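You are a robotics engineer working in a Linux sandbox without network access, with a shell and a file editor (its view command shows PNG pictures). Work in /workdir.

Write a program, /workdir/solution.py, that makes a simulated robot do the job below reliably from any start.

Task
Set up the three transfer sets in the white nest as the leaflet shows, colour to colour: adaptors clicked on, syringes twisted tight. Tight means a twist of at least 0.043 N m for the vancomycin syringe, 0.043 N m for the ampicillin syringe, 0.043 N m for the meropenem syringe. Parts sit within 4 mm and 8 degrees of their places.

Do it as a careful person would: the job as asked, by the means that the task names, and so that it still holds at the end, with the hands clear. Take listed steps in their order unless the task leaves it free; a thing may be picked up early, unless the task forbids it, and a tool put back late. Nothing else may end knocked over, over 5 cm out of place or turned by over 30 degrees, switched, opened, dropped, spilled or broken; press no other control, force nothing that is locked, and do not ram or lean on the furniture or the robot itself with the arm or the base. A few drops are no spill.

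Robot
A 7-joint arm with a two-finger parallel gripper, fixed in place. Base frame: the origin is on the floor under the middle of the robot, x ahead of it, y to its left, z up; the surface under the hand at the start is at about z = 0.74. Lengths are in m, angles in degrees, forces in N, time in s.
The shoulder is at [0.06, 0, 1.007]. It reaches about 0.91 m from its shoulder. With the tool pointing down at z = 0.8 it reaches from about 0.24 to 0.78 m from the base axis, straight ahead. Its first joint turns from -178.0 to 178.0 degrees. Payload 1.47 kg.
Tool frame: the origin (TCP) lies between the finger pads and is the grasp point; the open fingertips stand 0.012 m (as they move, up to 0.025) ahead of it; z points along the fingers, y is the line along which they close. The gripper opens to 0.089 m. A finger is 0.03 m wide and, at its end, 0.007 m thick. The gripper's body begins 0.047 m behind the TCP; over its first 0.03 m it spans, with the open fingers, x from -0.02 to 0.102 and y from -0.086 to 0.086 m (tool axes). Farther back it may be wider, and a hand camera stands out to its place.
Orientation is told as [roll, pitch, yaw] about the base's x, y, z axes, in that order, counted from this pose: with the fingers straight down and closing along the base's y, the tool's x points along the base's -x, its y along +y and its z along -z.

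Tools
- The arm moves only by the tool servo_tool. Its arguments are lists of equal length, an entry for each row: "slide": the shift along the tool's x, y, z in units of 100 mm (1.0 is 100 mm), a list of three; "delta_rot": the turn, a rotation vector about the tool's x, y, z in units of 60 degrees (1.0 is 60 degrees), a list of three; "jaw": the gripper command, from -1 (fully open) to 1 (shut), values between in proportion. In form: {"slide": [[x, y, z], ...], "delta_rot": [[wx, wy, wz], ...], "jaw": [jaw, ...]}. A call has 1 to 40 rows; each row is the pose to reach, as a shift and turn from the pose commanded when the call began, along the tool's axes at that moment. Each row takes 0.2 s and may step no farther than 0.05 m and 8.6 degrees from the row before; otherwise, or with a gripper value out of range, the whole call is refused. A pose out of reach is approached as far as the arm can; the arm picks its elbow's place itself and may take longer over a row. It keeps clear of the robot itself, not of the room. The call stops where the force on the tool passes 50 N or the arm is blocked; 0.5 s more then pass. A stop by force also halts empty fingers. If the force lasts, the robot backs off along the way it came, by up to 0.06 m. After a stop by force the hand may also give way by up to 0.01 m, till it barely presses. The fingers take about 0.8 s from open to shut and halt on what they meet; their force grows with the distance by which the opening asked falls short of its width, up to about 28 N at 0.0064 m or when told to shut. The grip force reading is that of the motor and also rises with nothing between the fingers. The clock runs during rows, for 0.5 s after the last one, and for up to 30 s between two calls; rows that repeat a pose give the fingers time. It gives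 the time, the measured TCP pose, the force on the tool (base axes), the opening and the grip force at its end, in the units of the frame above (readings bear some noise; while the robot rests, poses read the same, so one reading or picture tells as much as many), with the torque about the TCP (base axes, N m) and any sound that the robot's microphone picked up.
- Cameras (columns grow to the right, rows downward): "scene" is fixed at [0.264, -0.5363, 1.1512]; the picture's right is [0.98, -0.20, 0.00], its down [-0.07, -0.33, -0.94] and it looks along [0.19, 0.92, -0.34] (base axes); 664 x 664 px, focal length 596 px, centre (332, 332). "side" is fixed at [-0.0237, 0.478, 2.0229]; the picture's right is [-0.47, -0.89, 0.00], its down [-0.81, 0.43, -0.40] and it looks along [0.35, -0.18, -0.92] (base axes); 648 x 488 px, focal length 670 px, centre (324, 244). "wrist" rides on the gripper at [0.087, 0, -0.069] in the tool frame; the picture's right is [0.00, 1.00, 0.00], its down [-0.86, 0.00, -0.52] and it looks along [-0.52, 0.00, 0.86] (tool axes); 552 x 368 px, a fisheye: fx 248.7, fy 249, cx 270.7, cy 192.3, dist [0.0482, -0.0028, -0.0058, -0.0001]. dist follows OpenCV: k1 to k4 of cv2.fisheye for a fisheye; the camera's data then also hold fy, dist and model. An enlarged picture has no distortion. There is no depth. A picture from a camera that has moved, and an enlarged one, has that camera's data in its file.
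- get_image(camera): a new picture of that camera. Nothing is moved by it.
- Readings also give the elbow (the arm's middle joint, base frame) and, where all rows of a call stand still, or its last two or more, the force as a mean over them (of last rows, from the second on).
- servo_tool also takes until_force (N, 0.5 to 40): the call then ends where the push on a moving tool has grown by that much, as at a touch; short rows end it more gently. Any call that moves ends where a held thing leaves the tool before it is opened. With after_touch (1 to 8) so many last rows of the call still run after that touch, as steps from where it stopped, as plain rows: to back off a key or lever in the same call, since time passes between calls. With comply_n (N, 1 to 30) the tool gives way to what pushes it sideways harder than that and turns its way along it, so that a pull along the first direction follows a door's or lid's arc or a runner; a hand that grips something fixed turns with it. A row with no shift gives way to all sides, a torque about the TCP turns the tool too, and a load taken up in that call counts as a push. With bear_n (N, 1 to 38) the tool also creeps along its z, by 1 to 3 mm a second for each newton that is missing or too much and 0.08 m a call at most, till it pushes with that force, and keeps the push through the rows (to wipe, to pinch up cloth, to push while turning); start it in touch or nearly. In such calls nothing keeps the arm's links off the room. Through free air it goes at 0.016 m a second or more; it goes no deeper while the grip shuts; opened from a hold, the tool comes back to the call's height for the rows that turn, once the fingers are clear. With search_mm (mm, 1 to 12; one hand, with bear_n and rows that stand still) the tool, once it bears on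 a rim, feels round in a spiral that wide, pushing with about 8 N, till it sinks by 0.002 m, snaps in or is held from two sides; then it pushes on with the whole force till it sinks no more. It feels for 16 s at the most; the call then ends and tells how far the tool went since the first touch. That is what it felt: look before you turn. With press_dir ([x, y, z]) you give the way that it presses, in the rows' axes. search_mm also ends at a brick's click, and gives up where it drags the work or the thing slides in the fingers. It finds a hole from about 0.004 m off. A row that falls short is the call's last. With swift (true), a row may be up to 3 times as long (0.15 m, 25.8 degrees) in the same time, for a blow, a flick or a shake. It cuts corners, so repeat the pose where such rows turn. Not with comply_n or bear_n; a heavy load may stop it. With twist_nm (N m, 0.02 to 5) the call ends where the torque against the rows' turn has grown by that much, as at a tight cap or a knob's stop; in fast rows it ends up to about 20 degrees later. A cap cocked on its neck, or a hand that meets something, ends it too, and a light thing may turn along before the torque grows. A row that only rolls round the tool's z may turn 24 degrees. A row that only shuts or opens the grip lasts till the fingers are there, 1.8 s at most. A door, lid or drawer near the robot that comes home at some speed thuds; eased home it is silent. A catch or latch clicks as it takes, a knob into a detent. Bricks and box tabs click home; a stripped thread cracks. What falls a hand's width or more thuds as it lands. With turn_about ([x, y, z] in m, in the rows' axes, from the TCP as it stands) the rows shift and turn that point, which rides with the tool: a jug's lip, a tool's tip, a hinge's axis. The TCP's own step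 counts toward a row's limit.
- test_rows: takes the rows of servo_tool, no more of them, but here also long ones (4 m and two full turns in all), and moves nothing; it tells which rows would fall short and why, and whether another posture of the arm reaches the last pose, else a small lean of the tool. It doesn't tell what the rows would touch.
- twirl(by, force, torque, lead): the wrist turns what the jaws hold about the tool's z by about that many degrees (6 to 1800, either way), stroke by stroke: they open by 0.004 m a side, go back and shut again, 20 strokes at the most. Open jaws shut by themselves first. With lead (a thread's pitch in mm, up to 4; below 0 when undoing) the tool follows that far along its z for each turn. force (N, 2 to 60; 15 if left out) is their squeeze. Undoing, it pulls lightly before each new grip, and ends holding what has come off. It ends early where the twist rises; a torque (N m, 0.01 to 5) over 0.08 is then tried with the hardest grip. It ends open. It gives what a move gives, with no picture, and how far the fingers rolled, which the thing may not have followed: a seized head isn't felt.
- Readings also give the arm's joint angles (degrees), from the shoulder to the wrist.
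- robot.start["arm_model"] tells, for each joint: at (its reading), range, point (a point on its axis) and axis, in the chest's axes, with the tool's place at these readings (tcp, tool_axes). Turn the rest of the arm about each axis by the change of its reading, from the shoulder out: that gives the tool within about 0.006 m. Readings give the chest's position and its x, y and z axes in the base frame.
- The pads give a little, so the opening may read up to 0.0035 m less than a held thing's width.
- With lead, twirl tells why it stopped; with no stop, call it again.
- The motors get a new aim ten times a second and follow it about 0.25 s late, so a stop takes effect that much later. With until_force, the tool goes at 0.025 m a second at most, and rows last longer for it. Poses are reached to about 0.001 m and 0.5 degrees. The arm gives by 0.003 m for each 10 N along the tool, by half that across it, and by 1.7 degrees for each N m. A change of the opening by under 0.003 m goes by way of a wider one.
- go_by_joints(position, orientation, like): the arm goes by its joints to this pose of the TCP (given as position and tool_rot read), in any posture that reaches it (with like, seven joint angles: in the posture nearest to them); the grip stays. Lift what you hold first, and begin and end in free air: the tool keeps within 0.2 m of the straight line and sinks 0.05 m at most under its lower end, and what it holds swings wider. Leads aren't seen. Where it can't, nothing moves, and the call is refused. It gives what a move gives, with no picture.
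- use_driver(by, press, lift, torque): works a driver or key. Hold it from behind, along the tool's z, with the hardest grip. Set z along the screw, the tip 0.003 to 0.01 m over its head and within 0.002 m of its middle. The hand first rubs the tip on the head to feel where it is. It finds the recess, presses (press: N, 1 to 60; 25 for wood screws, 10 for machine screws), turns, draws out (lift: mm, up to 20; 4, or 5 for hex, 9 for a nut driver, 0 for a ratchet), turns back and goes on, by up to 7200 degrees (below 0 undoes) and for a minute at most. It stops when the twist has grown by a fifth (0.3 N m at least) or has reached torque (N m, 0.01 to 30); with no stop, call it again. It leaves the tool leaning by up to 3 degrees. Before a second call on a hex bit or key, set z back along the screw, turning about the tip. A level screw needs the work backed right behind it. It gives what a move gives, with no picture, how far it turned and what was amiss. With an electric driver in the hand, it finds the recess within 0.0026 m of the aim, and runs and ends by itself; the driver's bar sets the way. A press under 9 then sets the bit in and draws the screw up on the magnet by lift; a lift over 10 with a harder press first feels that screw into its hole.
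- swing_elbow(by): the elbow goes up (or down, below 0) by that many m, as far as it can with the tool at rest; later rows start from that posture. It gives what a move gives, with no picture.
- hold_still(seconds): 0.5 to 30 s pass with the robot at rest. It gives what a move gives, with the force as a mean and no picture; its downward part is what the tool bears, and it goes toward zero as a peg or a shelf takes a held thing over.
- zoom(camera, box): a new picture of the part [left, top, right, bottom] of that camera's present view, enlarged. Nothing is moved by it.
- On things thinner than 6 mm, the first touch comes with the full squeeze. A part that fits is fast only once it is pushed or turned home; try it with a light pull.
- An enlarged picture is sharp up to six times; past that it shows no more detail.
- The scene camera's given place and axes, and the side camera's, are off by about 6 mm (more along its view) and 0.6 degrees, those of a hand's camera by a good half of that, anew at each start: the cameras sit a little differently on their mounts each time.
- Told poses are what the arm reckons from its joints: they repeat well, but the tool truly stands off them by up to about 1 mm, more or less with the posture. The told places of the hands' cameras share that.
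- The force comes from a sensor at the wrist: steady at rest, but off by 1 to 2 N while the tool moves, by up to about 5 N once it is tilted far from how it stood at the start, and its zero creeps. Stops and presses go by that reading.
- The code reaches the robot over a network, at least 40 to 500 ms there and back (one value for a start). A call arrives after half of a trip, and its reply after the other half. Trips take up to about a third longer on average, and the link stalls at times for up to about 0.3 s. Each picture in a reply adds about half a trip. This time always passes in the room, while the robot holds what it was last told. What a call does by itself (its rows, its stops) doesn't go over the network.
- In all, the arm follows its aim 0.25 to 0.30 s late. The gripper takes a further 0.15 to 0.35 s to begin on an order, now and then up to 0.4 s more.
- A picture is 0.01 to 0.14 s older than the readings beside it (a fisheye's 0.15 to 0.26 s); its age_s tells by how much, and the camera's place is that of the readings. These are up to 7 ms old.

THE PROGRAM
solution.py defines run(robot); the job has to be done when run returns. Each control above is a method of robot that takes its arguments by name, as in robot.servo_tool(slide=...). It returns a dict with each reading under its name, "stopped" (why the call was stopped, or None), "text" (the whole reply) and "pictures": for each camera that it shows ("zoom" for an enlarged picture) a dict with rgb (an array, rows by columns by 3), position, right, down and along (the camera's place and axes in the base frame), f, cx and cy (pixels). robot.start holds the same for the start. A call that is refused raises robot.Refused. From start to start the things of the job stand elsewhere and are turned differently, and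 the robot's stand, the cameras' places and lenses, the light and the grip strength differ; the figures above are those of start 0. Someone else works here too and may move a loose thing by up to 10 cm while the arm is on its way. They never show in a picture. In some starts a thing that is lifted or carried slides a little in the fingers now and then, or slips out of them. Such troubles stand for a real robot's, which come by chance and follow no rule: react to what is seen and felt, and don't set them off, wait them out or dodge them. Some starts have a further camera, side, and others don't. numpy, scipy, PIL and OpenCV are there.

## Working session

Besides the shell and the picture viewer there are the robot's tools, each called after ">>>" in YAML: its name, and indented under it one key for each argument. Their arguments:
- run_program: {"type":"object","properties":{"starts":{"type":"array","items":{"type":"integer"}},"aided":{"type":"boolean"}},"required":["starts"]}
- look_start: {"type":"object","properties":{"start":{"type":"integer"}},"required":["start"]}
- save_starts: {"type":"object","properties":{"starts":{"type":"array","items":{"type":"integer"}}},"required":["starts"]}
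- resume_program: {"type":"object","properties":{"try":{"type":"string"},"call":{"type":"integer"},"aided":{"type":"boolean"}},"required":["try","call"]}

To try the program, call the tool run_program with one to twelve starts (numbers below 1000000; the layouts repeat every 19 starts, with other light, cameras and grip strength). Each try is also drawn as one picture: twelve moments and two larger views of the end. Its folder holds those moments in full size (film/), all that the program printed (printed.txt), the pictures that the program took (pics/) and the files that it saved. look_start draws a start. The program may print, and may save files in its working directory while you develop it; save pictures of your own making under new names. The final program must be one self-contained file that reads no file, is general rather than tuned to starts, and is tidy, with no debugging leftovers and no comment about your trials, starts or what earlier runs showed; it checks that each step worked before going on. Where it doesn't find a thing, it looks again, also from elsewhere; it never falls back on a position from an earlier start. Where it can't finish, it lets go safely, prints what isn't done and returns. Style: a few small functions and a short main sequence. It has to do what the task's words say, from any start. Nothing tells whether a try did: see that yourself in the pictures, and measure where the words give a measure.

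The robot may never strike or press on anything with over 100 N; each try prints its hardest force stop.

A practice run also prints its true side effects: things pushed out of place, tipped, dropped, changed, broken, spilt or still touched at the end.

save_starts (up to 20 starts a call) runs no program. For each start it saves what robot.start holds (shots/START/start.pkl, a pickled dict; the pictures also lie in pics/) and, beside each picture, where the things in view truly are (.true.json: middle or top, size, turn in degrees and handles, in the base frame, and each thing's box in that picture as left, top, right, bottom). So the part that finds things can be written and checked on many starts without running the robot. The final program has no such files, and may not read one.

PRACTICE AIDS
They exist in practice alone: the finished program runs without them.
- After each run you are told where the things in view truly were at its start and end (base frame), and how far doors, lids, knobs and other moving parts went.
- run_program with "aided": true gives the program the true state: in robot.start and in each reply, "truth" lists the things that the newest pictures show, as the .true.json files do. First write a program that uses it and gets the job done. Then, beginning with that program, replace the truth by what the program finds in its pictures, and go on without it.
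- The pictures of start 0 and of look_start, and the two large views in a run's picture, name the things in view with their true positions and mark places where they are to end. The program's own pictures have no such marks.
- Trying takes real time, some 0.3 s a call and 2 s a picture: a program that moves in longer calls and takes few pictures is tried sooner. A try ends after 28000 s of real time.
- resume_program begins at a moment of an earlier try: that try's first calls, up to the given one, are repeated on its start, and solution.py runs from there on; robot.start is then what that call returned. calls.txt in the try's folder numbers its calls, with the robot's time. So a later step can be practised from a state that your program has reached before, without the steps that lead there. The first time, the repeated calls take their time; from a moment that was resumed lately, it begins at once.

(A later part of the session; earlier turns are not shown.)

```bash
cd /workdir; wc -l src/*; cat dev/build.sh; cat src/a_head.py src/b_find.py
```

```text
  130 src/a_head.py
  287 src/b_find.py
  243 src/c_fit.py
  120 src/d_arm.py
  269 src/e_plan.py
  165 src/f_look.py
  307 src/g_job.py
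   60 src/z_debug.py
 1581 total
cd /workdir; cat src/[a-z]_*.py > solution.py; python3 -c "import solution"
"""Sets up three transfer sets (vial, adaptor, syringe) in the nest, colour to colour.

Lengths are in metres and angles in degrees, except in the shape tables, which are in millimetres.
A part's pose is a 4 x 4 matrix with its origin at the part's foot and its z along the part's axis.
"""
import collections
import itertools

import cv2
import numpy as np
from scipy.optimize import least_squares
from scipy.spatial.transform import Rotation

MM = 0.001
UP = np.array([0.0, 0.0, 1.0])
TABLE = 0.740
SHOULDER = np.array([0.06, 0.0, 0.0])
COLOURS = ("blue", "green", "red")
KINDS = ("vial", "adaptor", "syringe")
RANDOM = np.random.default_rng(0)

# Outlines of the round parts as (height, radius), from the foot up.
PROFILE = {
    "vial": [(0, 19), (2, 21), (51, 21), (60, 10), (63.9, 8), (64, 10), (73, 10)],
    "adaptor": [(0, 14.5), (14, 14.5), (17, 12), (17.1, 7.5), (29, 7.5), (29.1, 3.9), (37, 3.9)],
    "syringe": [(0, 6.8), (8, 6.8), (13, 10.5), (100, 10.5), (100.1, 4), (111.9, 4), (112, 10.5), (114, 10.5)],
}

# Cylinders (from, to, radius) that enclose the parts.
CYLINDERS = {"vial": [(0, 57, 21), (0, 73, 11)], "adaptor": [(0, 17, 14.5), (0, 37, 8)],
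             "syringe": [(0, 114, 11), (97, 100, 21)]}


class Trouble(Exception):
    """A step did not work out."""


# ---------------------------------------------------------------- geometry

def unit(v):
    return v / (np.linalg.norm(v, axis=-1, keepdims=True) + 1e-12)


def pose(position=(0, 0, 0), **turns):
    """A pose from a position and turns about its own axes, such as pose(p, z=90, y=10)."""
    matrix = np.eye(4)
    matrix[:3, 3] = position
    for axis, angle in turns.items():
        matrix[:3, :3] = matrix[:3, :3] @ Rotation.from_euler(axis, angle, degrees=True).as_matrix()
    return matrix


def apply(matrix, points):
    return points @ np.swapaxes(matrix[..., :3, :3], -1, -2) + matrix[..., None, :3, 3]


def shifted(matrix, shift):
    return pose(shift) @ matrix


def between(start, end, count):
    """Poses in equal steps from one pose to another, the last of them at the end."""
    turn = Rotation.from_matrix(end[:3, :3] @ start[:3, :3].T)
    poses = [shifted(start, (end - start)[:3, 3] * (i + 1) / count) for i in range(count)]
    for i, matrix in enumerate(poses):
        matrix[:3, :3] = (turn ** ((i + 1) / count)).as_matrix() @ matrix[:3, :3]
    return poses


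def heading(angle):
    angle = np.radians(angle)
    return np.stack([np.cos(angle), np.sin(angle), 0 * angle], -1)


def bearing(v):
    return np.degrees(np.arctan2(v[..., 1], v[..., 0]))


def lean(matrix):
    return np.degrees(np.arccos(np.clip(matrix[2, 2], -1, 1)))


def pitch(matrix):
    """How far a pose's z is turned about the y axis."""
    return np.degrees(np.arctan2(matrix[0, 2], matrix[2, 2]))


def grid(*axes):
    return np.stack(np.meshgrid(*axes, indexing="ij"), -1).reshape(-1, len(axes)).astype(float)


def ring(radius, height, angles):
    return radius * heading(np.array(angles, float)) + height * UP


def ramp(value, low, high):
    return np.clip((value - low) / (high - low), 0, 1)


def length(kind):
    return PROFILE[kind][-1][0] * MM


def centre(kind, where):
    return where[:3, 3] + length(kind) / 2 * where[:3, 2]


def lowest(kind, foot, axis):
    """The height of a part's lowest point."""
    height, radius = np.array(PROFILE[kind]).T * MM
    rise = axis[..., 2:]
    return foot[..., 2] + (height * rise - radius * np.sqrt(np.abs(1 - rise ** 2))).min(-1)


def hand_boxes(opening):
    """The hand as boxes (low corner, high corner) in the tool frame, in millimetres."""
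    half = opening / MM / 2
    tip = np.interp(half, [10, 21, 33, 44.5], [25, 22.5, 18.5, 12])
    boxes = []
    for x, y0, y1, z0, z1 in [(15, half, half + 7, tip - 15, tip), (15, half, half + 13, tip - 38, tip - 15),
                              (17, half + 4, half + 24, tip - 50, tip - 32), (17, half + 10, half + 42, tip - 80, tip - 50)]:
        boxes += [((-x, y0, z0), (x, y1, z1)), ((-x, -y1, z0), (x, -y0, z1))]
    return boxes + [((-21, -53, -85), (21, 53, -47)), ((-58, -20, -130), (-30, 20, -85)), ((-38, -50, -150), (38, 50, -85)),
                    ((76, -15, -95), (108, 15, -61)), ((35, -6, -125), (80, 6, -90)), ((-50, -50, -300), (50, 50, -150))]


def box_points(low, high, step):
    points = grid(*[np.linspace(a, b, int(np.ceil((b - a) / step)) + 1) for a, b in zip(low, high)])
    return points[(np.isclose(points, low) | np.isclose(points, high)).any(1)] * MM


# ---------------------------------------------------------------- pictures

BOARD, BRIGHT, DARK, CREAM, SEEN, OWN = 3, 4, 5, 6, 7, 8


class View:
    """One picture: its camera, maps of its colours, and where the hand hides the scene."""

    def __init__(self, picture, white, mount, tool=None, opening=None):
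        self.camera = {key: value for key, value in picture.items() if key != "rgb"}
        self.axes = np.array([picture["right"], picture["down"], picture["along"]])
        self.eye, self.mount, self.tool = np.array(picture["position"]), mount, tool
        self.rgb = cv2.GaussianBlur((picture["rgb"] / white).astype(np.float32), (0, 0), 0.6)
        red, green, blue = np.log(self.rgb + 0.1).transpose(2, 0, 1)
        a, b, light = red - green, blue - green, np.log(self.rgb.mean(2) + 0.01)
        glare = 0.25 * ramp(light, -0.05, 0.1) * ramp(b - a, 0.2, 0.35) * (b > 0)
        seen = self.unhidden(opening, light < -0.8)
        maps = [ramp(b + glare, 0.14, 0.26) * ramp(b + 0.5 * a + glare, 0.07, 0.14) * ramp(a, 0.15, 0.05),
                ramp(np.minimum(-a, -b), 0.1, 0.26), ramp(a, 0.2, 0.5),
                ramp(np.hypot(a + 0.24, b - 0.16), 0.17, 0.09), ramp(light, 0.03, 0.25), ramp(light, -0.15, -0.45),
                ramp(a - b, 0.03, 0.07) * ramp(np.hypot(a, b), 0.2, 0.14) * ramp(light, -0.1, 0.1), seen]
        self.maps = np.dstack([(255 * m * seen).astype(np.uint8) for m in maps])

    def project(self, points):
        """Pixel columns and rows of points; the mount corrects the camera's given place."""
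        turn = Rotation.from_rotvec(self.mount[3:]).as_matrix() @ self.axes
        v = points @ turn.T.astype(points.dtype) + (self.mount[:3] - turn @ self.eye).astype(points.dtype)
        x, y, z, c = v[..., 0], v[..., 1], v[..., 2], self.camera
        if c.get("model") == "fisheye":
            across = np.sqrt(x * x + y * y) + 1e-9
            angle = np.minimum(np.arctan2(across, z), 1.5)
            square, k = angle * angle, c["dist"]
            scale = angle * (1 + square * (k[0] + square * (k[1] + square * (k[2] + square * k[3])))) / across
        else:
            scale = 1 / np.maximum(z, 0.005)
        return np.stack([c["cx"] - 0.5 + c["f"] * scale * x, c["cy"] - 0.5 + c.get("fy", c["f"]) * scale * y], -1)

    def unhidden(self, opening, black):
        seen = np.zeros(black.shape, np.uint8)
        seen[2:-2, 2:-2] = 1
        inside = seen.copy()
        if self.camera.get("model") == "fisheye":
            rows, columns = np.indices(seen.shape)
            seen[np.hypot(columns - self.camera["cx"], rows - self.camera["cy"]) > 265] = 0
        if self.tool is not None:
            margin = 1.5 if self.mount.any() else 4
            for i, (low, high) in enumerate(hand_boxes(opening)[:9]):
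                points = apply(self.tool, box_points(np.array(low) - margin, np.array(high) + margin, 15))
                cv2.fillConvexPoly(inside if i < 8 else seen, cv2.convexHull(self.project(points).astype(np.int32)), 0)
        return seen & (inside | (cv2.dilate(black.astype(np.uint8), np.ones((5, 5), np.uint8)) == 0))

    def without_cloths(self):
        """Leave out patches of colour that are far too large for a part."""
        for colour in range(3):
            patch = (self.maps[..., colour] > 60).astype(np.uint8)
            patch = cv2.morphologyEx(cv2.medianBlur(patch, 7), cv2.MORPH_OPEN, np.ones((29, 29), np.uint8))
            self.maps[cv2.dilate(patch, np.ones((25, 25), np.uint8)) > 0, colour] = 0
        return self

    def without(self, things, channels=slice(None)):
        """Leave out what is covered by things, each given by its points."""
        cover = np.zeros(self.maps.shape[:2], np.uint8)
        for points in things:
            cv2.fillConvexPoly(cover, cv2.convexHull(self.project(points).clip(-9999, 9999).astype(np.int32)), 1)
        self.maps[cover > 0, channels] = 0
        return self

    def pixels(self, points):
        """Indices of the pixels that show these points; points out of view land on the unseen border."""
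        height, width = self.maps.shape[:2]
        at = self.project(points.astype(np.float32)) + 0.5
        return np.clip(at[..., 1], 0, height - 1).astype(int), np.clip(at[..., 0], 0, width - 1).astype(int)


def table_colour(pictures):
    middles = [p["rgb"][len(p["rgb"]) // 8:, 120:-120][::4, ::4].reshape(-1, 3) for p in pictures]
    pixels = np.concatenate(middles)
    return np.median(pixels[pixels.mean(1) > 0.6 * np.median(pixels.mean(1))], 0)


# ---------------------------------------------------------------- finding things by their colours

ANY, SIDE, TOP = 0, 1, 2
FAN, ROUND, FLANKS = (-50, -25, 0, 25, 50), range(0, 360, 60), (-90, 90)
HOLES = np.array([(-75, 6, 31), (0, 6, 31), (75, 6, 31)])
SLEEVES = np.array([(-75, 72, 46), (0, 72, 46), (75, 72, 46)])


def leaflet_face(across, up):
    """Points of the leaflet's sloping front, by their place across it and their height."""
    points = grid(across, [0], up)
    return points + np.outer(points[:, 2], [0, 0.505, 0]) - [0, 96.5, 0]


# What a thing looks like: (points, map, weight, from where they show). A negative weight expects
# the colour to be absent. On round parts, x points toward the camera.
MARKS = {
    "vial": [(ring(7.5, 73, ROUND), OWN, 0.35, TOP), (ring(10, 68, FAN), OWN, 0.3, SIDE), (ring(21, 40, FAN), OWN, 0.5, SIDE),
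             (ring(17, 55, FAN), OWN, -0.3, ANY), (ring(15, 70, (-90, 90, -120, 120)), OWN, -0.3, ANY),
             (ring(21, 20, FAN), OWN, -0.2, SIDE), (ring(27, 40, FLANKS), OWN, -0.2, ANY)],
    "adaptor": [(ring(11.5, 16, (-90, -45, 0, 45, 90)), OWN, 0.5, TOP), (ring(14, 8, (-65, -30, 0, 30, 65)), OWN, 0.5, SIDE),
                (ring(3, 29, ROUND), OWN, -0.4, TOP), (ring(20, 8, FLANKS), OWN, -0.3, ANY), (ring(19, -3, FAN), OWN, -0.3, ANY),
                (ring(2, 30, ROUND), DARK, -0.1, ANY)],
    "syringe": [(ring(10.5, 78, FAN), OWN, 0.45, SIDE), (ring(10.5, 86, FAN), OWN, 0.35, SIDE), (ring(16, 82, FLANKS), OWN, -0.4, ANY),
                (ring(10.5, 60, FAN), OWN, -0.3, SIDE), (ring(5, 113, ROUND), OWN, -0.3, ANY), (ring(5, 113, ROUND), BRIGHT, 0.3, TOP),
                (ring(4, 18, ROUND), DARK, 0.25, SIDE), (ring(17, 18, FLANKS), DARK, -0.2, SIDE)],
    "nest": [(grid([x - 26, x - 13, x, x + 13, x + 26], [-33, -23], [31]), i, 0.4, ANY) for i, x in enumerate(HOLES[:, 0])]
            + [(grid([x - 25, x, x + 25], [-43, -14], [31]), i, -0.3, ANY) for i, x in enumerate(HOLES[:, 0])]
            + [(grid([-105, -37, 37, 105], [-12, 10, 32], [31]), BRIGHT, 0.2, ANY)],
    "board": [(grid(range(-100, 101, 25), [-80, -40, 0, 40, 92], [6]), BOARD, 0.8, ANY), (grid([-100, 100], [-92], [6]), BOARD, 0.2, ANY),
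              (grid([-115, 115], range(-90, 61, 30), [3]), BOARD, -0.5, ANY), (grid(range(-90, 91, 30), [-108, 108], [3]), BOARD, -0.5, ANY),
              (grid(range(-50, 51, 10), [-91], [6]), BOARD, -0.15, ANY)],
    "leaflet": [(leaflet_face([-202, 202], range(15, 260, 30)), CREAM, 0.5, ANY), (leaflet_face(range(-180, 181, 40), [6, 130]), CREAM, 0.5, ANY),
                (leaflet_face([-219, 219], range(60, 260, 30)), CREAM, -0.5, ANY),
                (grid(range(-180, 181, 40), [-105], [0]), CREAM, -0.5, ANY)],
}
ANCHOR = {"vial": 69, "adaptor": 9, "syringe": 82}


def agreement(kind, colour, guesses, views):
    """How well each guess (origin, then axis of a part or x direction of a flat thing) suits the views."""
    points = (np.concatenate([m[0] for m in MARKS[kind]]) * MM).astype(np.float32)
    channel, weight, facing = np.concatenate([[(c, w / len(p), f)] * len(p) for p, c, w, f in MARKS[kind]]).T
    channel = np.where(channel == OWN, colour, channel).astype(int)
    origin, axis = guesses[:, :3], unit(guesses[:, 3:])
    total, possible = 0, 0
    for view in views:
        if kind in KINDS:
            ray = unit(view.eye - origin - ANCHOR[kind] * MM * axis)
            end_on = (ray * axis).sum(1)
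            front = unit(ray - end_on[:, None] * axis)
            frame = np.stack([front, np.cross(axis, front), axis], 1)
            shows = np.stack([1 + 0 * end_on, ramp(np.abs(end_on), 0.96, 0.8), ramp(end_on, 0, 0.5)], 1)[:, facing.astype(int)]
        else:
            frame, shows = np.stack([axis, np.cross(UP, axis), UP + 0 * axis], 1), 1
        rows, columns = view.pixels(origin[:, None] + points @ frame)
        total += (view.maps[rows, columns, channel] * shows) @ weight
        possible += (view.maps[rows, columns, SEEN] * shows) @ np.maximum(weight, 0)
    return total / (possible + 25 * len(views))


def best_guess(score, guesses, spread, starts=5):
    """The best of the guesses after a random climb from each of the few most promising ones."""
    if not len(guesses):
        return -1, None
    values = np.concatenate([score(guesses[i:i + 1500]) for i in range(0, len(guesses), 1500)])
    found = []
    for _ in range(starts):
        guess = guesses[values.argmax()]
        values[(np.abs(guesses - guess) / (spread + 1e-3)).max(1) < 3] = -9
        for step in range(8):
            tries = guess + RANDOM.normal(size=(60, 6)) * spread * 0.8 ** step
            guess = tries[np.argsort(score(tries))[-6:]].mean(0)
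        found.append((score(guess[None])[0], guess))
    return max(found, key=lambda pair: pair[0])


def colour_shares(points, views):
    """For each point and map, the share of the views that show that colour at or beside the point."""
    total = np.zeros((len(points), SEEN + 1), np.float32)
    for view in views:
        rows, columns = view.pixels(points)
        total += cv2.dilate(view.maps, np.ones((5, 5), np.uint8))[rows, columns]
    return total / (total[:, SEEN:] + 25 * len(views))


def table_points(step):
    points = grid(np.arange(-0.9, 1.1, step), np.arange(-1, 1, step), [TABLE])
    distance = np.linalg.norm((points - SHOULDER)[:, :2], axis=1)
    return points[(distance > 0.22) & (distance < 1.02)]


def pairs(first, second):
    return np.hstack([np.repeat(first, len(second), 0), np.tile(second, (len(first), 1))])


def find_fixture(kind, views, beside=None):
    """The pose of the nest, the board or the leaflet, or None; `beside` is the pose of a neighbour."""
    channel, spot, step = {"nest": (1, (0, -28, 31), 0.008), "board": (BOARD, (0, 0, 6), 0.025),
                           "leaflet": (CREAM, leaflet_face([0], [130])[0], 0.035)}[kind]
    points = table_points(step)
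    if beside is not None:
        points = points[np.linalg.norm(points - beside[:3, 3], axis=1) < 0.55]
    shares = colour_shares(points + spot[2] * MM * UP, views)[:, channel]
    guesses = pairs(points[shares > 0.35], heading(np.arange(0, 360, 10.0)))
    guesses[:, :3] -= spot[1] * MM * np.cross(UP, guesses[:, 3:])
    if kind == "leaflet":
        guesses = guesses[(np.cross(UP, guesses[:, 3:]) * unit(guesses[:, :3] * [1, 1, 0])).sum(1) > 0]
    spread = np.array([step / 2, step / 2, 0, 0.07, 0.07, 0])
    value, guess = best_guess(lambda g: agreement(kind, 0, g, views), guesses, spread, 8)
    print(kind, round(float(value), 2))  # DEBUG
    return pose(guess[:3], z=bearing(guess[3:])) if value > 0.25 else None


def part_pose(foot, axis):
    matrix = pose(foot)
    matrix[:3, :3] = Rotation.align_vectors([axis], [UP])[0].as_matrix()
    return matrix


def by_foot(kind, guesses):
    """Guesses given by a part's coloured spot and its axis, as foot and axis."""
    axis = unit(guesses[:, 3:])
    return np.hstack([guesses[:, :3] - ANCHOR[kind] * MM * axis, axis])


def find_part(kind, colour, spots, views, nest, doubts):
    """The score and pose of the part that best explains one of these coloured spots.

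    It has to rest on the table or on the nest, and counts less at a place where it was sought in vain.
    """
    def afloat(guesses):
        height = lowest(kind, guesses[:, :3], guesses[:, 3:]) - TABLE
        on_nest = fixture_distance("nest", nest, guesses[:, :3] * [1, 1, 0] + TABLE * UP) < 0.01
        return np.maximum.reduce([-0.004 - height, height - 0.01 - 0.025 * on_nest, 0 * height])

    def score(guesses):
        doubt = sum(0.3 * (np.linalg.norm(guesses[:, :3] - spot, axis=1) < 0.02) for spot in doubts)
        guesses = by_foot(kind, guesses)
        return agreement(kind, colour, guesses, views) - 30 * afloat(guesses) - 0.08 * ramp(guesses[:, 5], 1, 0.7) - doubt

    tipped = [np.sin(tilt) * heading(np.arange(0, 360, 20.0)) + np.cos(tilt) * UP for tilt in np.radians([30, 60, 90])]
    found = []
    for axes in (UP[None], np.concatenate(tipped)):
        guesses = pairs(spots, axes)
        guesses = guesses[afloat(by_foot(kind, guesses)) < 0.001]
        guesses = RANDOM.permutation(guesses)[:12000]
        found.append(best_guess(score, guesses, np.array([0.003] * 3 + [0.12 if len(axes) > 1 else 0.04] * 3), 3))
    value, guess = max(found, key=lambda pair: pair[0])
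    if guess is not None and unit(guess[3:])[2] > 0.99:
        guess[3:] = UP
    return value, None if guess is None else part_pose(*by_foot(kind, guess[None]).reshape(2, 3))


def find_parts(wanted, views, free, nest, doubts):
    """Poses of the wanted (kind, colour) parts; `free` tells which points are not in known things."""
    for view, colour in itertools.product(views, range(3)):
        view.without([apply(nest, grid(HOLES[colour, 0] + [-33, 33], [-38, -18], [31]) * MM)], colour)
    floor = table_points(0.006)
    floor = floor[colour_shares(floor, views)[:, SEEN] > 0.6]
    spots = [[], [], []]
    for height in np.arange(0.008, 0.11, 0.006):
        shares = colour_shares(floor + height * UP, views)
        for colour in range(3):
            spots[colour].append(floor[shares[:, colour] > 0.25] + height * UP)
    found = {}
    for colour in range(3):
        left = np.concatenate(spots[colour])
        left, kinds = left[free(left)], [kind for kind, c in wanted if c == colour]
        while kinds:
            value, where, kind = max((find_part(k, colour, left, views, nest, doubts[k, colour]) + (k,) for k in kinds),
                                     key=lambda found: found[0])
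            print(kind, colour, round(float(value), 2), len(left))  # DEBUG
            if value < 0.15:
                break
            found[kind, colour] = where
            kinds.remove(kind)
            left = left[part_distance(kind, where, left) > 0.015]
    return found


def part_distance(kind, where, points):
    """How far points are outside a part."""
    local = apply(np.linalg.inv(where), points)
    return np.minimum.reduce([cylinder_distance(local, *cylinder) for cylinder in np.array(CYLINDERS[kind]) * MM])


def cylinder_distance(local, low, high, radius):
    across = np.hypot(local[..., 0], local[..., 1]) - radius
    along = np.abs(local[..., 2] - (low + high) / 2) - (high - low) / 2
    return np.hypot(np.maximum(across, 0), np.maximum(along, 0)) + np.minimum(np.maximum(across, along), 0)


def fixture_distance(kind, where, points):
    """How far points are outside the nest, the board with its rings and sleeves, or the leaflet."""
    local = apply(np.linalg.inv(where), points)
    x, y, z = np.moveaxis(local / MM, -1, 0)
    if kind == "nest":
        return np.maximum.reduce([np.abs(x) - 115, np.abs(y) - 42, z - 31]) * MM
    if kind == "leaflet":
        return np.maximum.reduce([np.abs(x) - 210, 0.451 * z - 0.893 * (y + 96.5), y - 97, z - 265]) * MM
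    column = np.abs(np.abs(x) - 37.5) - 37.5
    return np.minimum.reduce([np.maximum.reduce([np.abs(x) - 107.5, np.abs(y) - 100, z - 6]),
                              np.maximum(np.hypot(column, y - 72) - 14, z - 46),
                              np.maximum(np.abs(np.hypot(column, y) - 24) - 2, z - 12)]) * MM
```

```bash
cd /workdir; cat src/c_fit.py src/d_arm.py
```

```text
# ---------------------------------------------------------------- measuring things by their edges

# Edges of the round parts: circles as (height, radius) and flanks as (from, to, radius).
CIRCLES = {"vial": [(72.1, 10.1), (73.3, 4.5), (64.6, 10.1), (47.8, 21.1), (34.6, 21)],
           "adaptor": [(0.6, 14.5), (14.2, 14.5), (16.5, 7.6), (28.3, 7.5), (36, 3.8)],
           "syringe": [(113.7, 10.7), (95.4, 10.7), (73.2, 10.6)]}
FLANK_LINES = {"vial": [(64, 73, 10), (10, 47, 21)],
               "adaptor": [(0, 14, 14.6), (17, 29, 7.5)],
               "syringe": [(14, 96, 10.5)]}
FLANGE = 99.3

# Circles (height, radius) on the parts that have the set's colour, and circles that have no colour.
COLOURED = {"vial": [(73.2, 7), (68.5, 10.2)], "adaptor": [(4, 14.7), (10, 14.7), (17.2, 10.5)],
            "syringe": [(77, 10.7), (92, 10.7)]}
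PLAIN = {"vial": [(73.2, 2.5), (61, 13.5)], "adaptor": [(23, 7.7), (29.2, 5.7), (33, 4.1), (37.2, 2)],
         "syringe": [(114.2, 7), (60, 10.7)]}


def circle(centre, radius):
    angles = np.linspace(0, 360, int(3 * radius) + 8, endpoint=False)
    return np.hstack([ring(radius, 0, angles) + centre, heading(angles + 90)])


def circles(table):
    return [circle(height * UP, radius) for height, radius in table]


def line(start, end):
    start, end = np.array(start, float), np.array(end, float)
    points = np.linspace(start, end, int(np.linalg.norm(end - start) / 2) + 2)[1:-1]
    return np.hstack([points, 0 * points + unit(end - start)])


def rectangle(centre, length, width):
    corners = np.array([(-1, -1, 0), (1, -1, 0), (1, 1, 0), (-1, 1, 0)]) * [length / 2, width / 2, 0] + centre
    return [line(corners[i - 1], corners[i]) for i in range(4)]


FIXED_EDGES = {
    "nest": [circle(hole, 21.7) for hole in HOLES] + rectangle((0, 0, 31), 223.8, 78)
            + [edge for x in HOLES[:, 0] for edge in rectangle((x, -28, 31), 62.2, 15.8)],
    "shut fingers": [line((12, side * y0, z0), (12, side * y1, z1)) for side in (-1, 1) for y0, z0, y1, z1 in
                     [(6.33, 9, 6.33, 26), (12.32, -6, 12.32, 8), (6.5, 8.7, 12.5, 8.7), (1, 26.8, 6, 26.8)]],
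}


def shown(kind, where, view, curves):
    """The points of a thing's curves that a view shows, and their tangents, in the thing's frame."""
    curves = np.concatenate(curves)
    if kind in KINDS:
        eye = apply(np.linalg.inv(where), view.eye[None])[0] / MM
        ray = curves[:, None, :3] + unit(eye - curves[:, :3])[:, None] * np.arange(2, 90, 1.5)[:, None]
        inside = np.hypot(ray[..., 0], ray[..., 1]) < np.interp(ray[..., 2], *np.array(PROFILE[kind]).T, 0, 0) - 0.3
        if kind == "syringe":
            inside |= (np.abs(ray - 98.2 * UP) < [18, 10.5, 1]).all(-1)
        curves = curves[~inside.any(1)]
    if kind != "shut fingers":
        curves = curves[view.maps[view.pixels(apply(where, curves[:, :3] * MM)) + (SEEN,)] > 0]
    return curves[:, :3] * MM, curves[:, 3:]


def outline(kind, where, view, flange):
    """A thing's edge points in its own frame, their pixels, and the pixel steps for a metre across the edges."""
    if kind in KINDS:
        eye = apply(np.linalg.inv(where), view.eye[None])[0] / MM
        curves = circles(CIRCLES[kind]) + rectangle(FLANGE * UP, 36.3, 21.3) * (flange and kind == "syringe")
        for low, high, radius in FLANK_LINES[kind]:
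            graze = np.degrees(np.arccos(min(radius / np.hypot(*eye[:2]), 1)))
            curves += [line(p + low * UP, p + high * UP) for p in ring(radius, 0, bearing(eye) + np.array([graze, -graze]))]
    local, tangent = shown(kind, where, view, curves if kind in KINDS else FIXED_EDGES[kind])
    points = apply(where, local)
    at = view.project(points)
    normal = unit(view.project(apply(where, local + 0.1 * MM * tangent)) - at)[:, ::-1] * [1, -1]
    return local, at, normal * view.camera["f"] / np.linalg.norm(points - view.eye, axis=1)[:, None]


def contrast(view, spots, step):
    """How much the picture changes over these spots, from a step before them to a step after."""
    if not len(spots):
        return spots[..., 0]
    before, after = (cv2.remap(view.rgb, (spots + way * step).astype(np.float32), None, cv2.INTER_LINEAR,
                               borderMode=cv2.BORDER_REPLICATE) for way in (-1, 1))
    change = (after - before) / (0.4 + (after + before).mean(2, keepdims=True) / 2)
    return np.linalg.norm(3 * change - 2.4 * change.mean(2, keepdims=True), axis=2)


def match_edges(kind, where, view, reach, flange=True):
    """For each edge point: the strongest edge in the picture within `reach` across it."""
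    local, at, across = outline(kind, where, view, flange)
    offsets = np.linspace(-reach, reach, 41)
    strength = contrast(view, at[:, None] + across[:, None] * offsets[:, None], 1.2 * unit(across)[:, None])
    best = (strength * np.exp(-(offsets / reach) ** 2)).argmax(1)
    weight = ramp(strength[np.arange(len(best)), best] - strength.min(1), 0.025, 0.15)
    return local, at + across * offsets[best, None], across / (across ** 2).sum(1, keepdims=True), weight


def edge_votes(kind, where, views):
    """For each edge point: near 1 if the picture changes across it and not along it, about 0 by chance."""
    votes = []
    for view in views:
        _, at, across = outline(kind, where, view, True)
        along = across[:, None, ::-1] * [1, -1]
        spots = at[:, None] + along * np.linspace(-0.6, 0.6, 5)[:, None] * MM
        over, beside = ((contrast(view, spots, 0.45 * MM * step) ** 2).mean(1) for step in (across[:, None], along))
        votes.append((over - beside) / (over + beside + 0.03 ** 2))
    return np.concatenate(votes)


def edge_support(kind, where, views):
    votes = edge_votes(kind, where, views)
    return votes.sum() / (max(len(votes), 90 * len(views)) + 10)


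def colour_support(kind, colour, where, views):
    """The lesser of two shares: of a part's coloured points, and of its plain points, that look so."""
    shares = []
    for table, wanted in ((COLOURED, 255), (PLAIN, 0)):
        points = [apply(where, shown(kind, where, view, circles(table[kind]))[0]) for view in views]
        values = np.concatenate([view.maps[view.pixels(p) + (colour,)] for view, p in zip(views, points)])
        shares.append(1 - np.abs(values / 255 - wanted / 255).sum() / (len(values) + 6))
    return min(shares)


def support(key, where, views):
    """How well the edges and the colours in the views bear out a part at this pose."""
    return edge_support(key[0], where, views) * ramp(colour_support(*key, where, views), 0.15, 0.35)


def fit(kind, where, views, freedom, about=None, flange=True, hand=None):
    """The pose that lays a thing's outline on the edges in the views.

    `freedom` tells how far it may shift along (mm) and turn about the axes of the frame `about`.
    With `hand`, views of the shut fingers, the camera's mount is corrected too.
    """
    about = where if about is None else about
    scale = np.concatenate([np.array(freedom[:3]) * MM, np.radians(freedom[3:])])

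    def sights(x):
        change = pose(x[:3] * scale[:3])
        change[:3, :3] = Rotation.from_rotvec(x[3:6] * scale[3:]).as_matrix()
        now = about @ change @ np.linalg.inv(about) @ where
        if hand:
            views[0].mount[:] = x[6:] * np.repeat([0.003, 0.006], 3)
        fingers = [("shut fingers", view.tool, view) for view in hand] if hand and reach < 0.0028 else []
        return [(kind, now, view) for view in views] + fingers

    def misses(x):
        return np.concatenate([((view.project(apply(now, local)) - target) * across).sum(1)
                               for (_, now, view), (local, target, across, _) in zip(sights(x), matches)])

    x = np.zeros(12 if hand else 6)
    for reach in np.array([8, 6, 4] * (kind == "nest") + [3, 2.5, 2, 1.5, 1, 1]) * MM:
        matches = [match_edges(*sight, reach, flange) for sight in sights(x)]
        weight = np.concatenate([m[3] for m in matches])
        for _ in range(2):
            trust = np.sqrt(weight / (1 + (misses(x) / (0.3 * reach)) ** 2)) / (0.8 * MM)
            x = least_squares(lambda y: np.concatenate([misses(y) * trust, y]), x, max_nfev=3).x
    return sights(x)[0][1]


def with_flange(where, views):
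    """A syringe's pose, turned so that its x lies along the finger flange."""
    def strength(turned):
        matches = [match_edges("syringe", turned, view, 0.8 * MM) for view in views]
        return np.concatenate([weight[local[:, 2] == FLANGE * MM] for local, _, _, weight in matches] + [[0]]).mean()

    return max((where @ pose(z=angle) for angle in range(0, 180, 5)), key=strength)


def refit(key, starts, views, freedom, about=None):
    """The best of the fits from several starting poses, and its support."""
    fits = [fit(key[0], start, views, freedom, start @ pose(ANCHOR[key[0]] * MM * UP) if about is None else about)
            for start in starts]
    return max(((where, support(key, where, views)) for where in fits), key=lambda pair: pair[1])


def grain(view, point):
    """The picture's gradients near a point as complex numbers: the angle doubled, the size 1 on a clean edge."""
    gradient = cv2.Sobel(view.rgb, -1, 1, 0) + 1j * cv2.Sobel(view.rgb, -1, 0, 1)
    square, power = (gradient ** 2).sum(2), (np.abs(gradient) ** 2).sum(2)
    pixels = MM * view.camera["f"] / np.linalg.norm(point - view.eye)
    blurred = cv2.GaussianBlur(np.dstack([square.real, square.imag, power]), (0, 0), 1.2 * pixels)
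    return (blurred[..., 0] + 1j * blurred[..., 1]) / (blurred[..., 2] + 0.02 / pixels ** 2) * (view.maps[..., SEEN] > 0)


def flank_agreement(kind, guesses, views, grains):
    """How well the flanks of each guess (foot, axis) run along edges in the views."""
    low, high, radius = np.array(FLANK_LINES[kind][kind == "vial"]) * MM
    middle = guesses[:, None, :3] + np.linspace(low, high, 9)[:, None] * guesses[:, None, 3:]
    total = 0
    for (view, field), side in itertools.product(zip(views, grains), (-radius, radius)):
        flank = middle + side * unit(np.cross(guesses[:, 3:], view.eye - guesses[:, :3]))[:, None]
        way = unit(view.project(flank[:, -1]) - view.project(flank[:, 0])) @ [1, -1j]
        total -= (field[view.pixels(flank)].mean(1) * way ** 2).real
    return total / (2 * len(views))


def measure_part(key, rough, views, attempts=16):
    """A part's exact pose from close views, and its support; the search widens until the part is found."""
    kind, height = key[0], ANCHOR[key[0]] * MM
    grains = [grain(view, anchor(kind, rough)) for view in views]

    def score(guesses):
        return agreement(*key, by_foot(kind, guesses), views) + 0.7 * flank_agreement(kind, by_foot(kind, guesses), views, grains)

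    best, spread = (rough, -1), np.repeat([0.002, 0.05], 3)
    for attempt in range(attempts):
        guess = np.concatenate([anchor(kind, rough), rough[:3, 2]])
        if attempt:
            guesses = guess + RANDOM.normal(size=(4500, 6)) * spread * min(attempt, 6)
            if attempt % 2 == 0:
                guesses[:, 3:] = unit(RANDOM.normal(size=(4500, 3)))
                guesses[:, :3] += RANDOM.random((4500, 1)) * (kind == "vial") * 0.03 * (guesses[:, 3:] - rough[:3, 2])
            guess = best_guess(score, guesses, spread, 4)[1]
            guess += RANDOM.normal(size=6) * spread * (attempt // 4) / 2
        if attempt % 4 == 1 and unit(guess[3:])[2] > 0.9:
            guess[3:] = UP
        start = part_pose(*by_foot(kind, guess[None]).reshape(2, 3))
        start = fit(kind, start, views, (4, 4, 4, 10, 10, 0), start @ pose(height * UP), flange=False)
        if kind == "syringe":
            start = with_flange(start, views)
        best = max(best, refit(key, [start], views, (3, 3, 3, 8, 8, 8 * (kind == "syringe"))), key=lambda pair: pair[1])
        if best[1] > (0.72 if attempt < 3 else 0.62):
            break
    return best


def measure_held(key, tool, held, views):
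    """A held part's pose in the tool's frame: as before, unless it has slid or swung between the pads."""
    where, slant, spin = tool @ held, pitch(held), 2 * (key[0] == "syringe")
    middle, pads = (tool @ pose(point, y=slant) for point in (centre(key[0], held), 0.012 * UP))
    sliding, swinging = (0.2, 0.3, 3, 0.5, 0.4, spin), (1, 0.3, 0.7, 0.5, 4, spin)
    slid = [where @ pose(slide * MM * UP) for slide in range(-21, 16, 3)]
    swung = [pivot @ pose(y=turn) @ np.linalg.inv(pivot) @ where for pivot in (middle, pads) for turn in range(-40, 41, 5)]
    best, backing = refit(key, [where], views, sliding, middle)
    for starts, freedom, gain in ((slid, sliding, 0.05), (swung, swinging, 0.15)):
        if backing < 0.78:
            other, value = refit(key, starts, views, freedom, middle)
            if value > backing + gain:
                best, backing = refit(key, [other], views, freedom, middle)
    print("   in hand", round(backing, 2), ((best - where)[:3, 3] / MM).round(1), round(pitch(np.linalg.inv(tool) @ best) - slant, 1))  # DEBUG
    return np.linalg.inv(tool) @ best if backing > 0.35 else held

# ---------------------------------------------------------------- the arm

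FINGERS_DOWN = np.diag([-1.0, 1.0, -1.0])
POLE = np.array([-0.103, 0.173])

# The part of each joint's range that is planned with; the robot's own pole limits the first.
JOINT_LIMITS = np.array([(-170, 108), (-110, 112), (-1, 1), (30, 172), (-170, 170), (-88, 165), (-158, 158)])
FULL_OPENING = 0.0887


class Arm:
    """The robot's controls, its last readings and a model of its joints."""

    def __init__(self, robot):
        self.robot, self.jaw = robot, -1.0
        self.note(robot.start)
        model, chest = robot.start["arm_model"], np.array(robot.start["chest position"])
        self.zero, self.points, self.axes = np.array(model["at"]), model["point"] + chest, unit(np.array(model["axis"]))
        self.zero_tool = pose(model["tcp"] + chest)
        self.zero_tool[:3, :3] = np.array(model["tool_axes"]).T
        self.lens = apply(np.linalg.inv(self.tool), np.array([robot.start["pictures"]["wrist"]["position"]]))
        self.refused = []
        self.rest()
        self.free_force = self.force

    def note(self, reply):
        self.reply, self.opening, self.resting = reply, reply["gripper_width"], False
        self.tool = pose(reply["position"])
        self.tool[:3, :3] = Rotation.from_euler("xyz", reply["tool_rot"], degrees=True).as_matrix() @ FINGERS_DOWN
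        self.joints, self.force, self.moment = (np.array(reply[key]) for key in ("joint angles", "force", "moment"))
        return reply

    def rest(self):
        """Come to rest, so that a picture and the readings belong together."""
        if not self.resting:
            self.note(self.robot.hold_still(seconds=0.5))
            self.resting = True

    def forward(self, joints):
        """Tool poses, and the points and axes of the joints, for rows of joint angles."""
        chain, points, axes = np.tile(np.eye(4), (len(joints), 1, 1)), [], []
        for point, axis, angle in zip(self.points, self.axes, np.radians(joints - self.zero).T):
            points.append(chain[:, :3, :3] @ point + chain[:, :3, 3])
            axes.append(chain[:, :3, :3] @ axis)
            chain[:, :3, :3] = chain[:, :3, :3] @ Rotation.from_rotvec(np.outer(angle, axis)).as_matrix()
            chain[:, :3, 3] = points[-1] - chain[:, :3, :3] @ point
        return chain @ self.zero_tool, np.stack(points, 1), np.stack(axes, 1)

    def solve(self, goals):
        """Joint angles with the elbow up for tool poses, and which of the poses are well within reach."""
        joints = np.tile([0.0, 15, 0, 100, 0, 65, 0], (len(goals), 1))
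        joints[:, 0] = bearing(goals[:, :3, 3] - 0.2 * goals[:, :3, 2] - SHOULDER)
        joints[:, 6] = (joints[:, 0] - bearing(goals[:, :3, 1]) + 90) % 360 - 180
        used = [0, 1, 3, 4, 5, 6]
        for _ in range(25):
            tools, points, axes = self.forward(joints)
            turn = Rotation.from_matrix(goals[:, :3, :3] @ np.swapaxes(tools[:, :3, :3], 1, 2)).as_rotvec()
            error = np.hstack([goals[:, :3, 3] - tools[:, :3, 3], 0.3 * turn])
            jacobian = np.concatenate([np.cross(axes, tools[:, None, :3, 3] - points), 0.3 * axes], 2)[:, used]
            step = np.linalg.solve(jacobian @ np.swapaxes(jacobian, 1, 2) + 1e-4 * np.eye(6), jacobian @ error[..., None])[..., 0]
            joints[:, used] += np.degrees(step / np.maximum(1, np.abs(step).max(1, keepdims=True) / 0.4))
        joints[:, 6] = (joints[:, 6] + 180) % 360 - 180
        within = ((joints >= JOINT_LIMITS[:, 0]) & (joints <= JOINT_LIMITS[:, 1])).all(1)
        for pose_refused in self.refused:
            within &= np.abs((goals - pose_refused) * [0.2, 0.2, 0.2, 1]).max((1, 2)) > 0.025
        return joints, within & (np.linalg.norm(error, axis=1) < MM)

    def follow(self, goals, **options):
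        """Run through tool poses, one row each."""
        steps = np.linalg.inv(self.tool) @ np.array(goals)
        return self.note(self.robot.servo_tool(
            slide=(steps[:, :3, 3] / 0.1).tolist(), jaw=[self.jaw] * len(steps),
            delta_rot=(Rotation.from_matrix(steps[:, :3, :3]).as_rotvec(degrees=True) / 60).tolist(), **options))

    def move(self, goal, step=0.02, **options):
        """Go straight to a tool pose."""
        angle = np.degrees(Rotation.from_matrix(goal[:3, :3] @ self.tool[:3, :3].T).magnitude())
        count = int(min(max(np.linalg.norm((goal - self.tool)[:3, 3]) / step, angle / 7), 38)) + 1
        return self.follow(between(self.tool, goal, count) + [goal], **options)

    def settle(self, goal):
        """Go to a tool pose and correct what is left of the way."""
        for _ in range(4):
            self.move(goal)
            if np.linalg.norm(goal[:3, 3] - self.tool[:3, 3]) < 0.6 * MM:
                break

    def swing(self, goal, joints):
        """Go by the joints to a tool pose."""
        angles = Rotation.from_matrix(goal[:3, :3] @ FINGERS_DOWN).as_euler("xyz", degrees=True)
        try:
            self.note(self.robot.go_by_joints(position=goal[:3, 3].tolist(), orientation=angles.tolist(), like=joints.tolist()))
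        except self.robot.Refused as refusal:
            self.refused.append(goal)
            raise Trouble(refusal) from None
        if np.linalg.norm(goal[:3, 3] - self.tool[:3, 3]) > 0.01:
            raise Trouble(f"the arm did not arrive ({self.reply['stopped']})")

    def grip(self, opening):
        jaw = float(np.clip(1 - 2 * opening / FULL_OPENING, -1, 1))
        if jaw != self.jaw:
            self.jaw = jaw
            self.follow([self.tool])

    def press(self, goals, force, sink=0.001, **options):
        """Run through tool poses while pressing down on a thing that may sink by about so much.

        The loaded arm gives upward and outward, so the press is aimed a little inward.
        """
        reach = (self.tool[:3, 3] - SHOULDER) * [1, 1, 0]
        give = (0.2 * unit(reach) + (1.5 * np.linalg.norm(reach) - 0.15) * UP) * MM
        way = -unit(force * give + sink * UP)
        return self.follow(goals, bear_n=float(np.clip(force - self.free_force @ way, 1, 30)),
                           press_dir=(self.tool[:3, :3].T @ way).tolist(), **options)

    def unload(self):
        """Give way until the hand barely presses."""
        if (self.force - self.free_force)[2] > 3:
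            self.press([self.tool] * 8, 1, 0)
```

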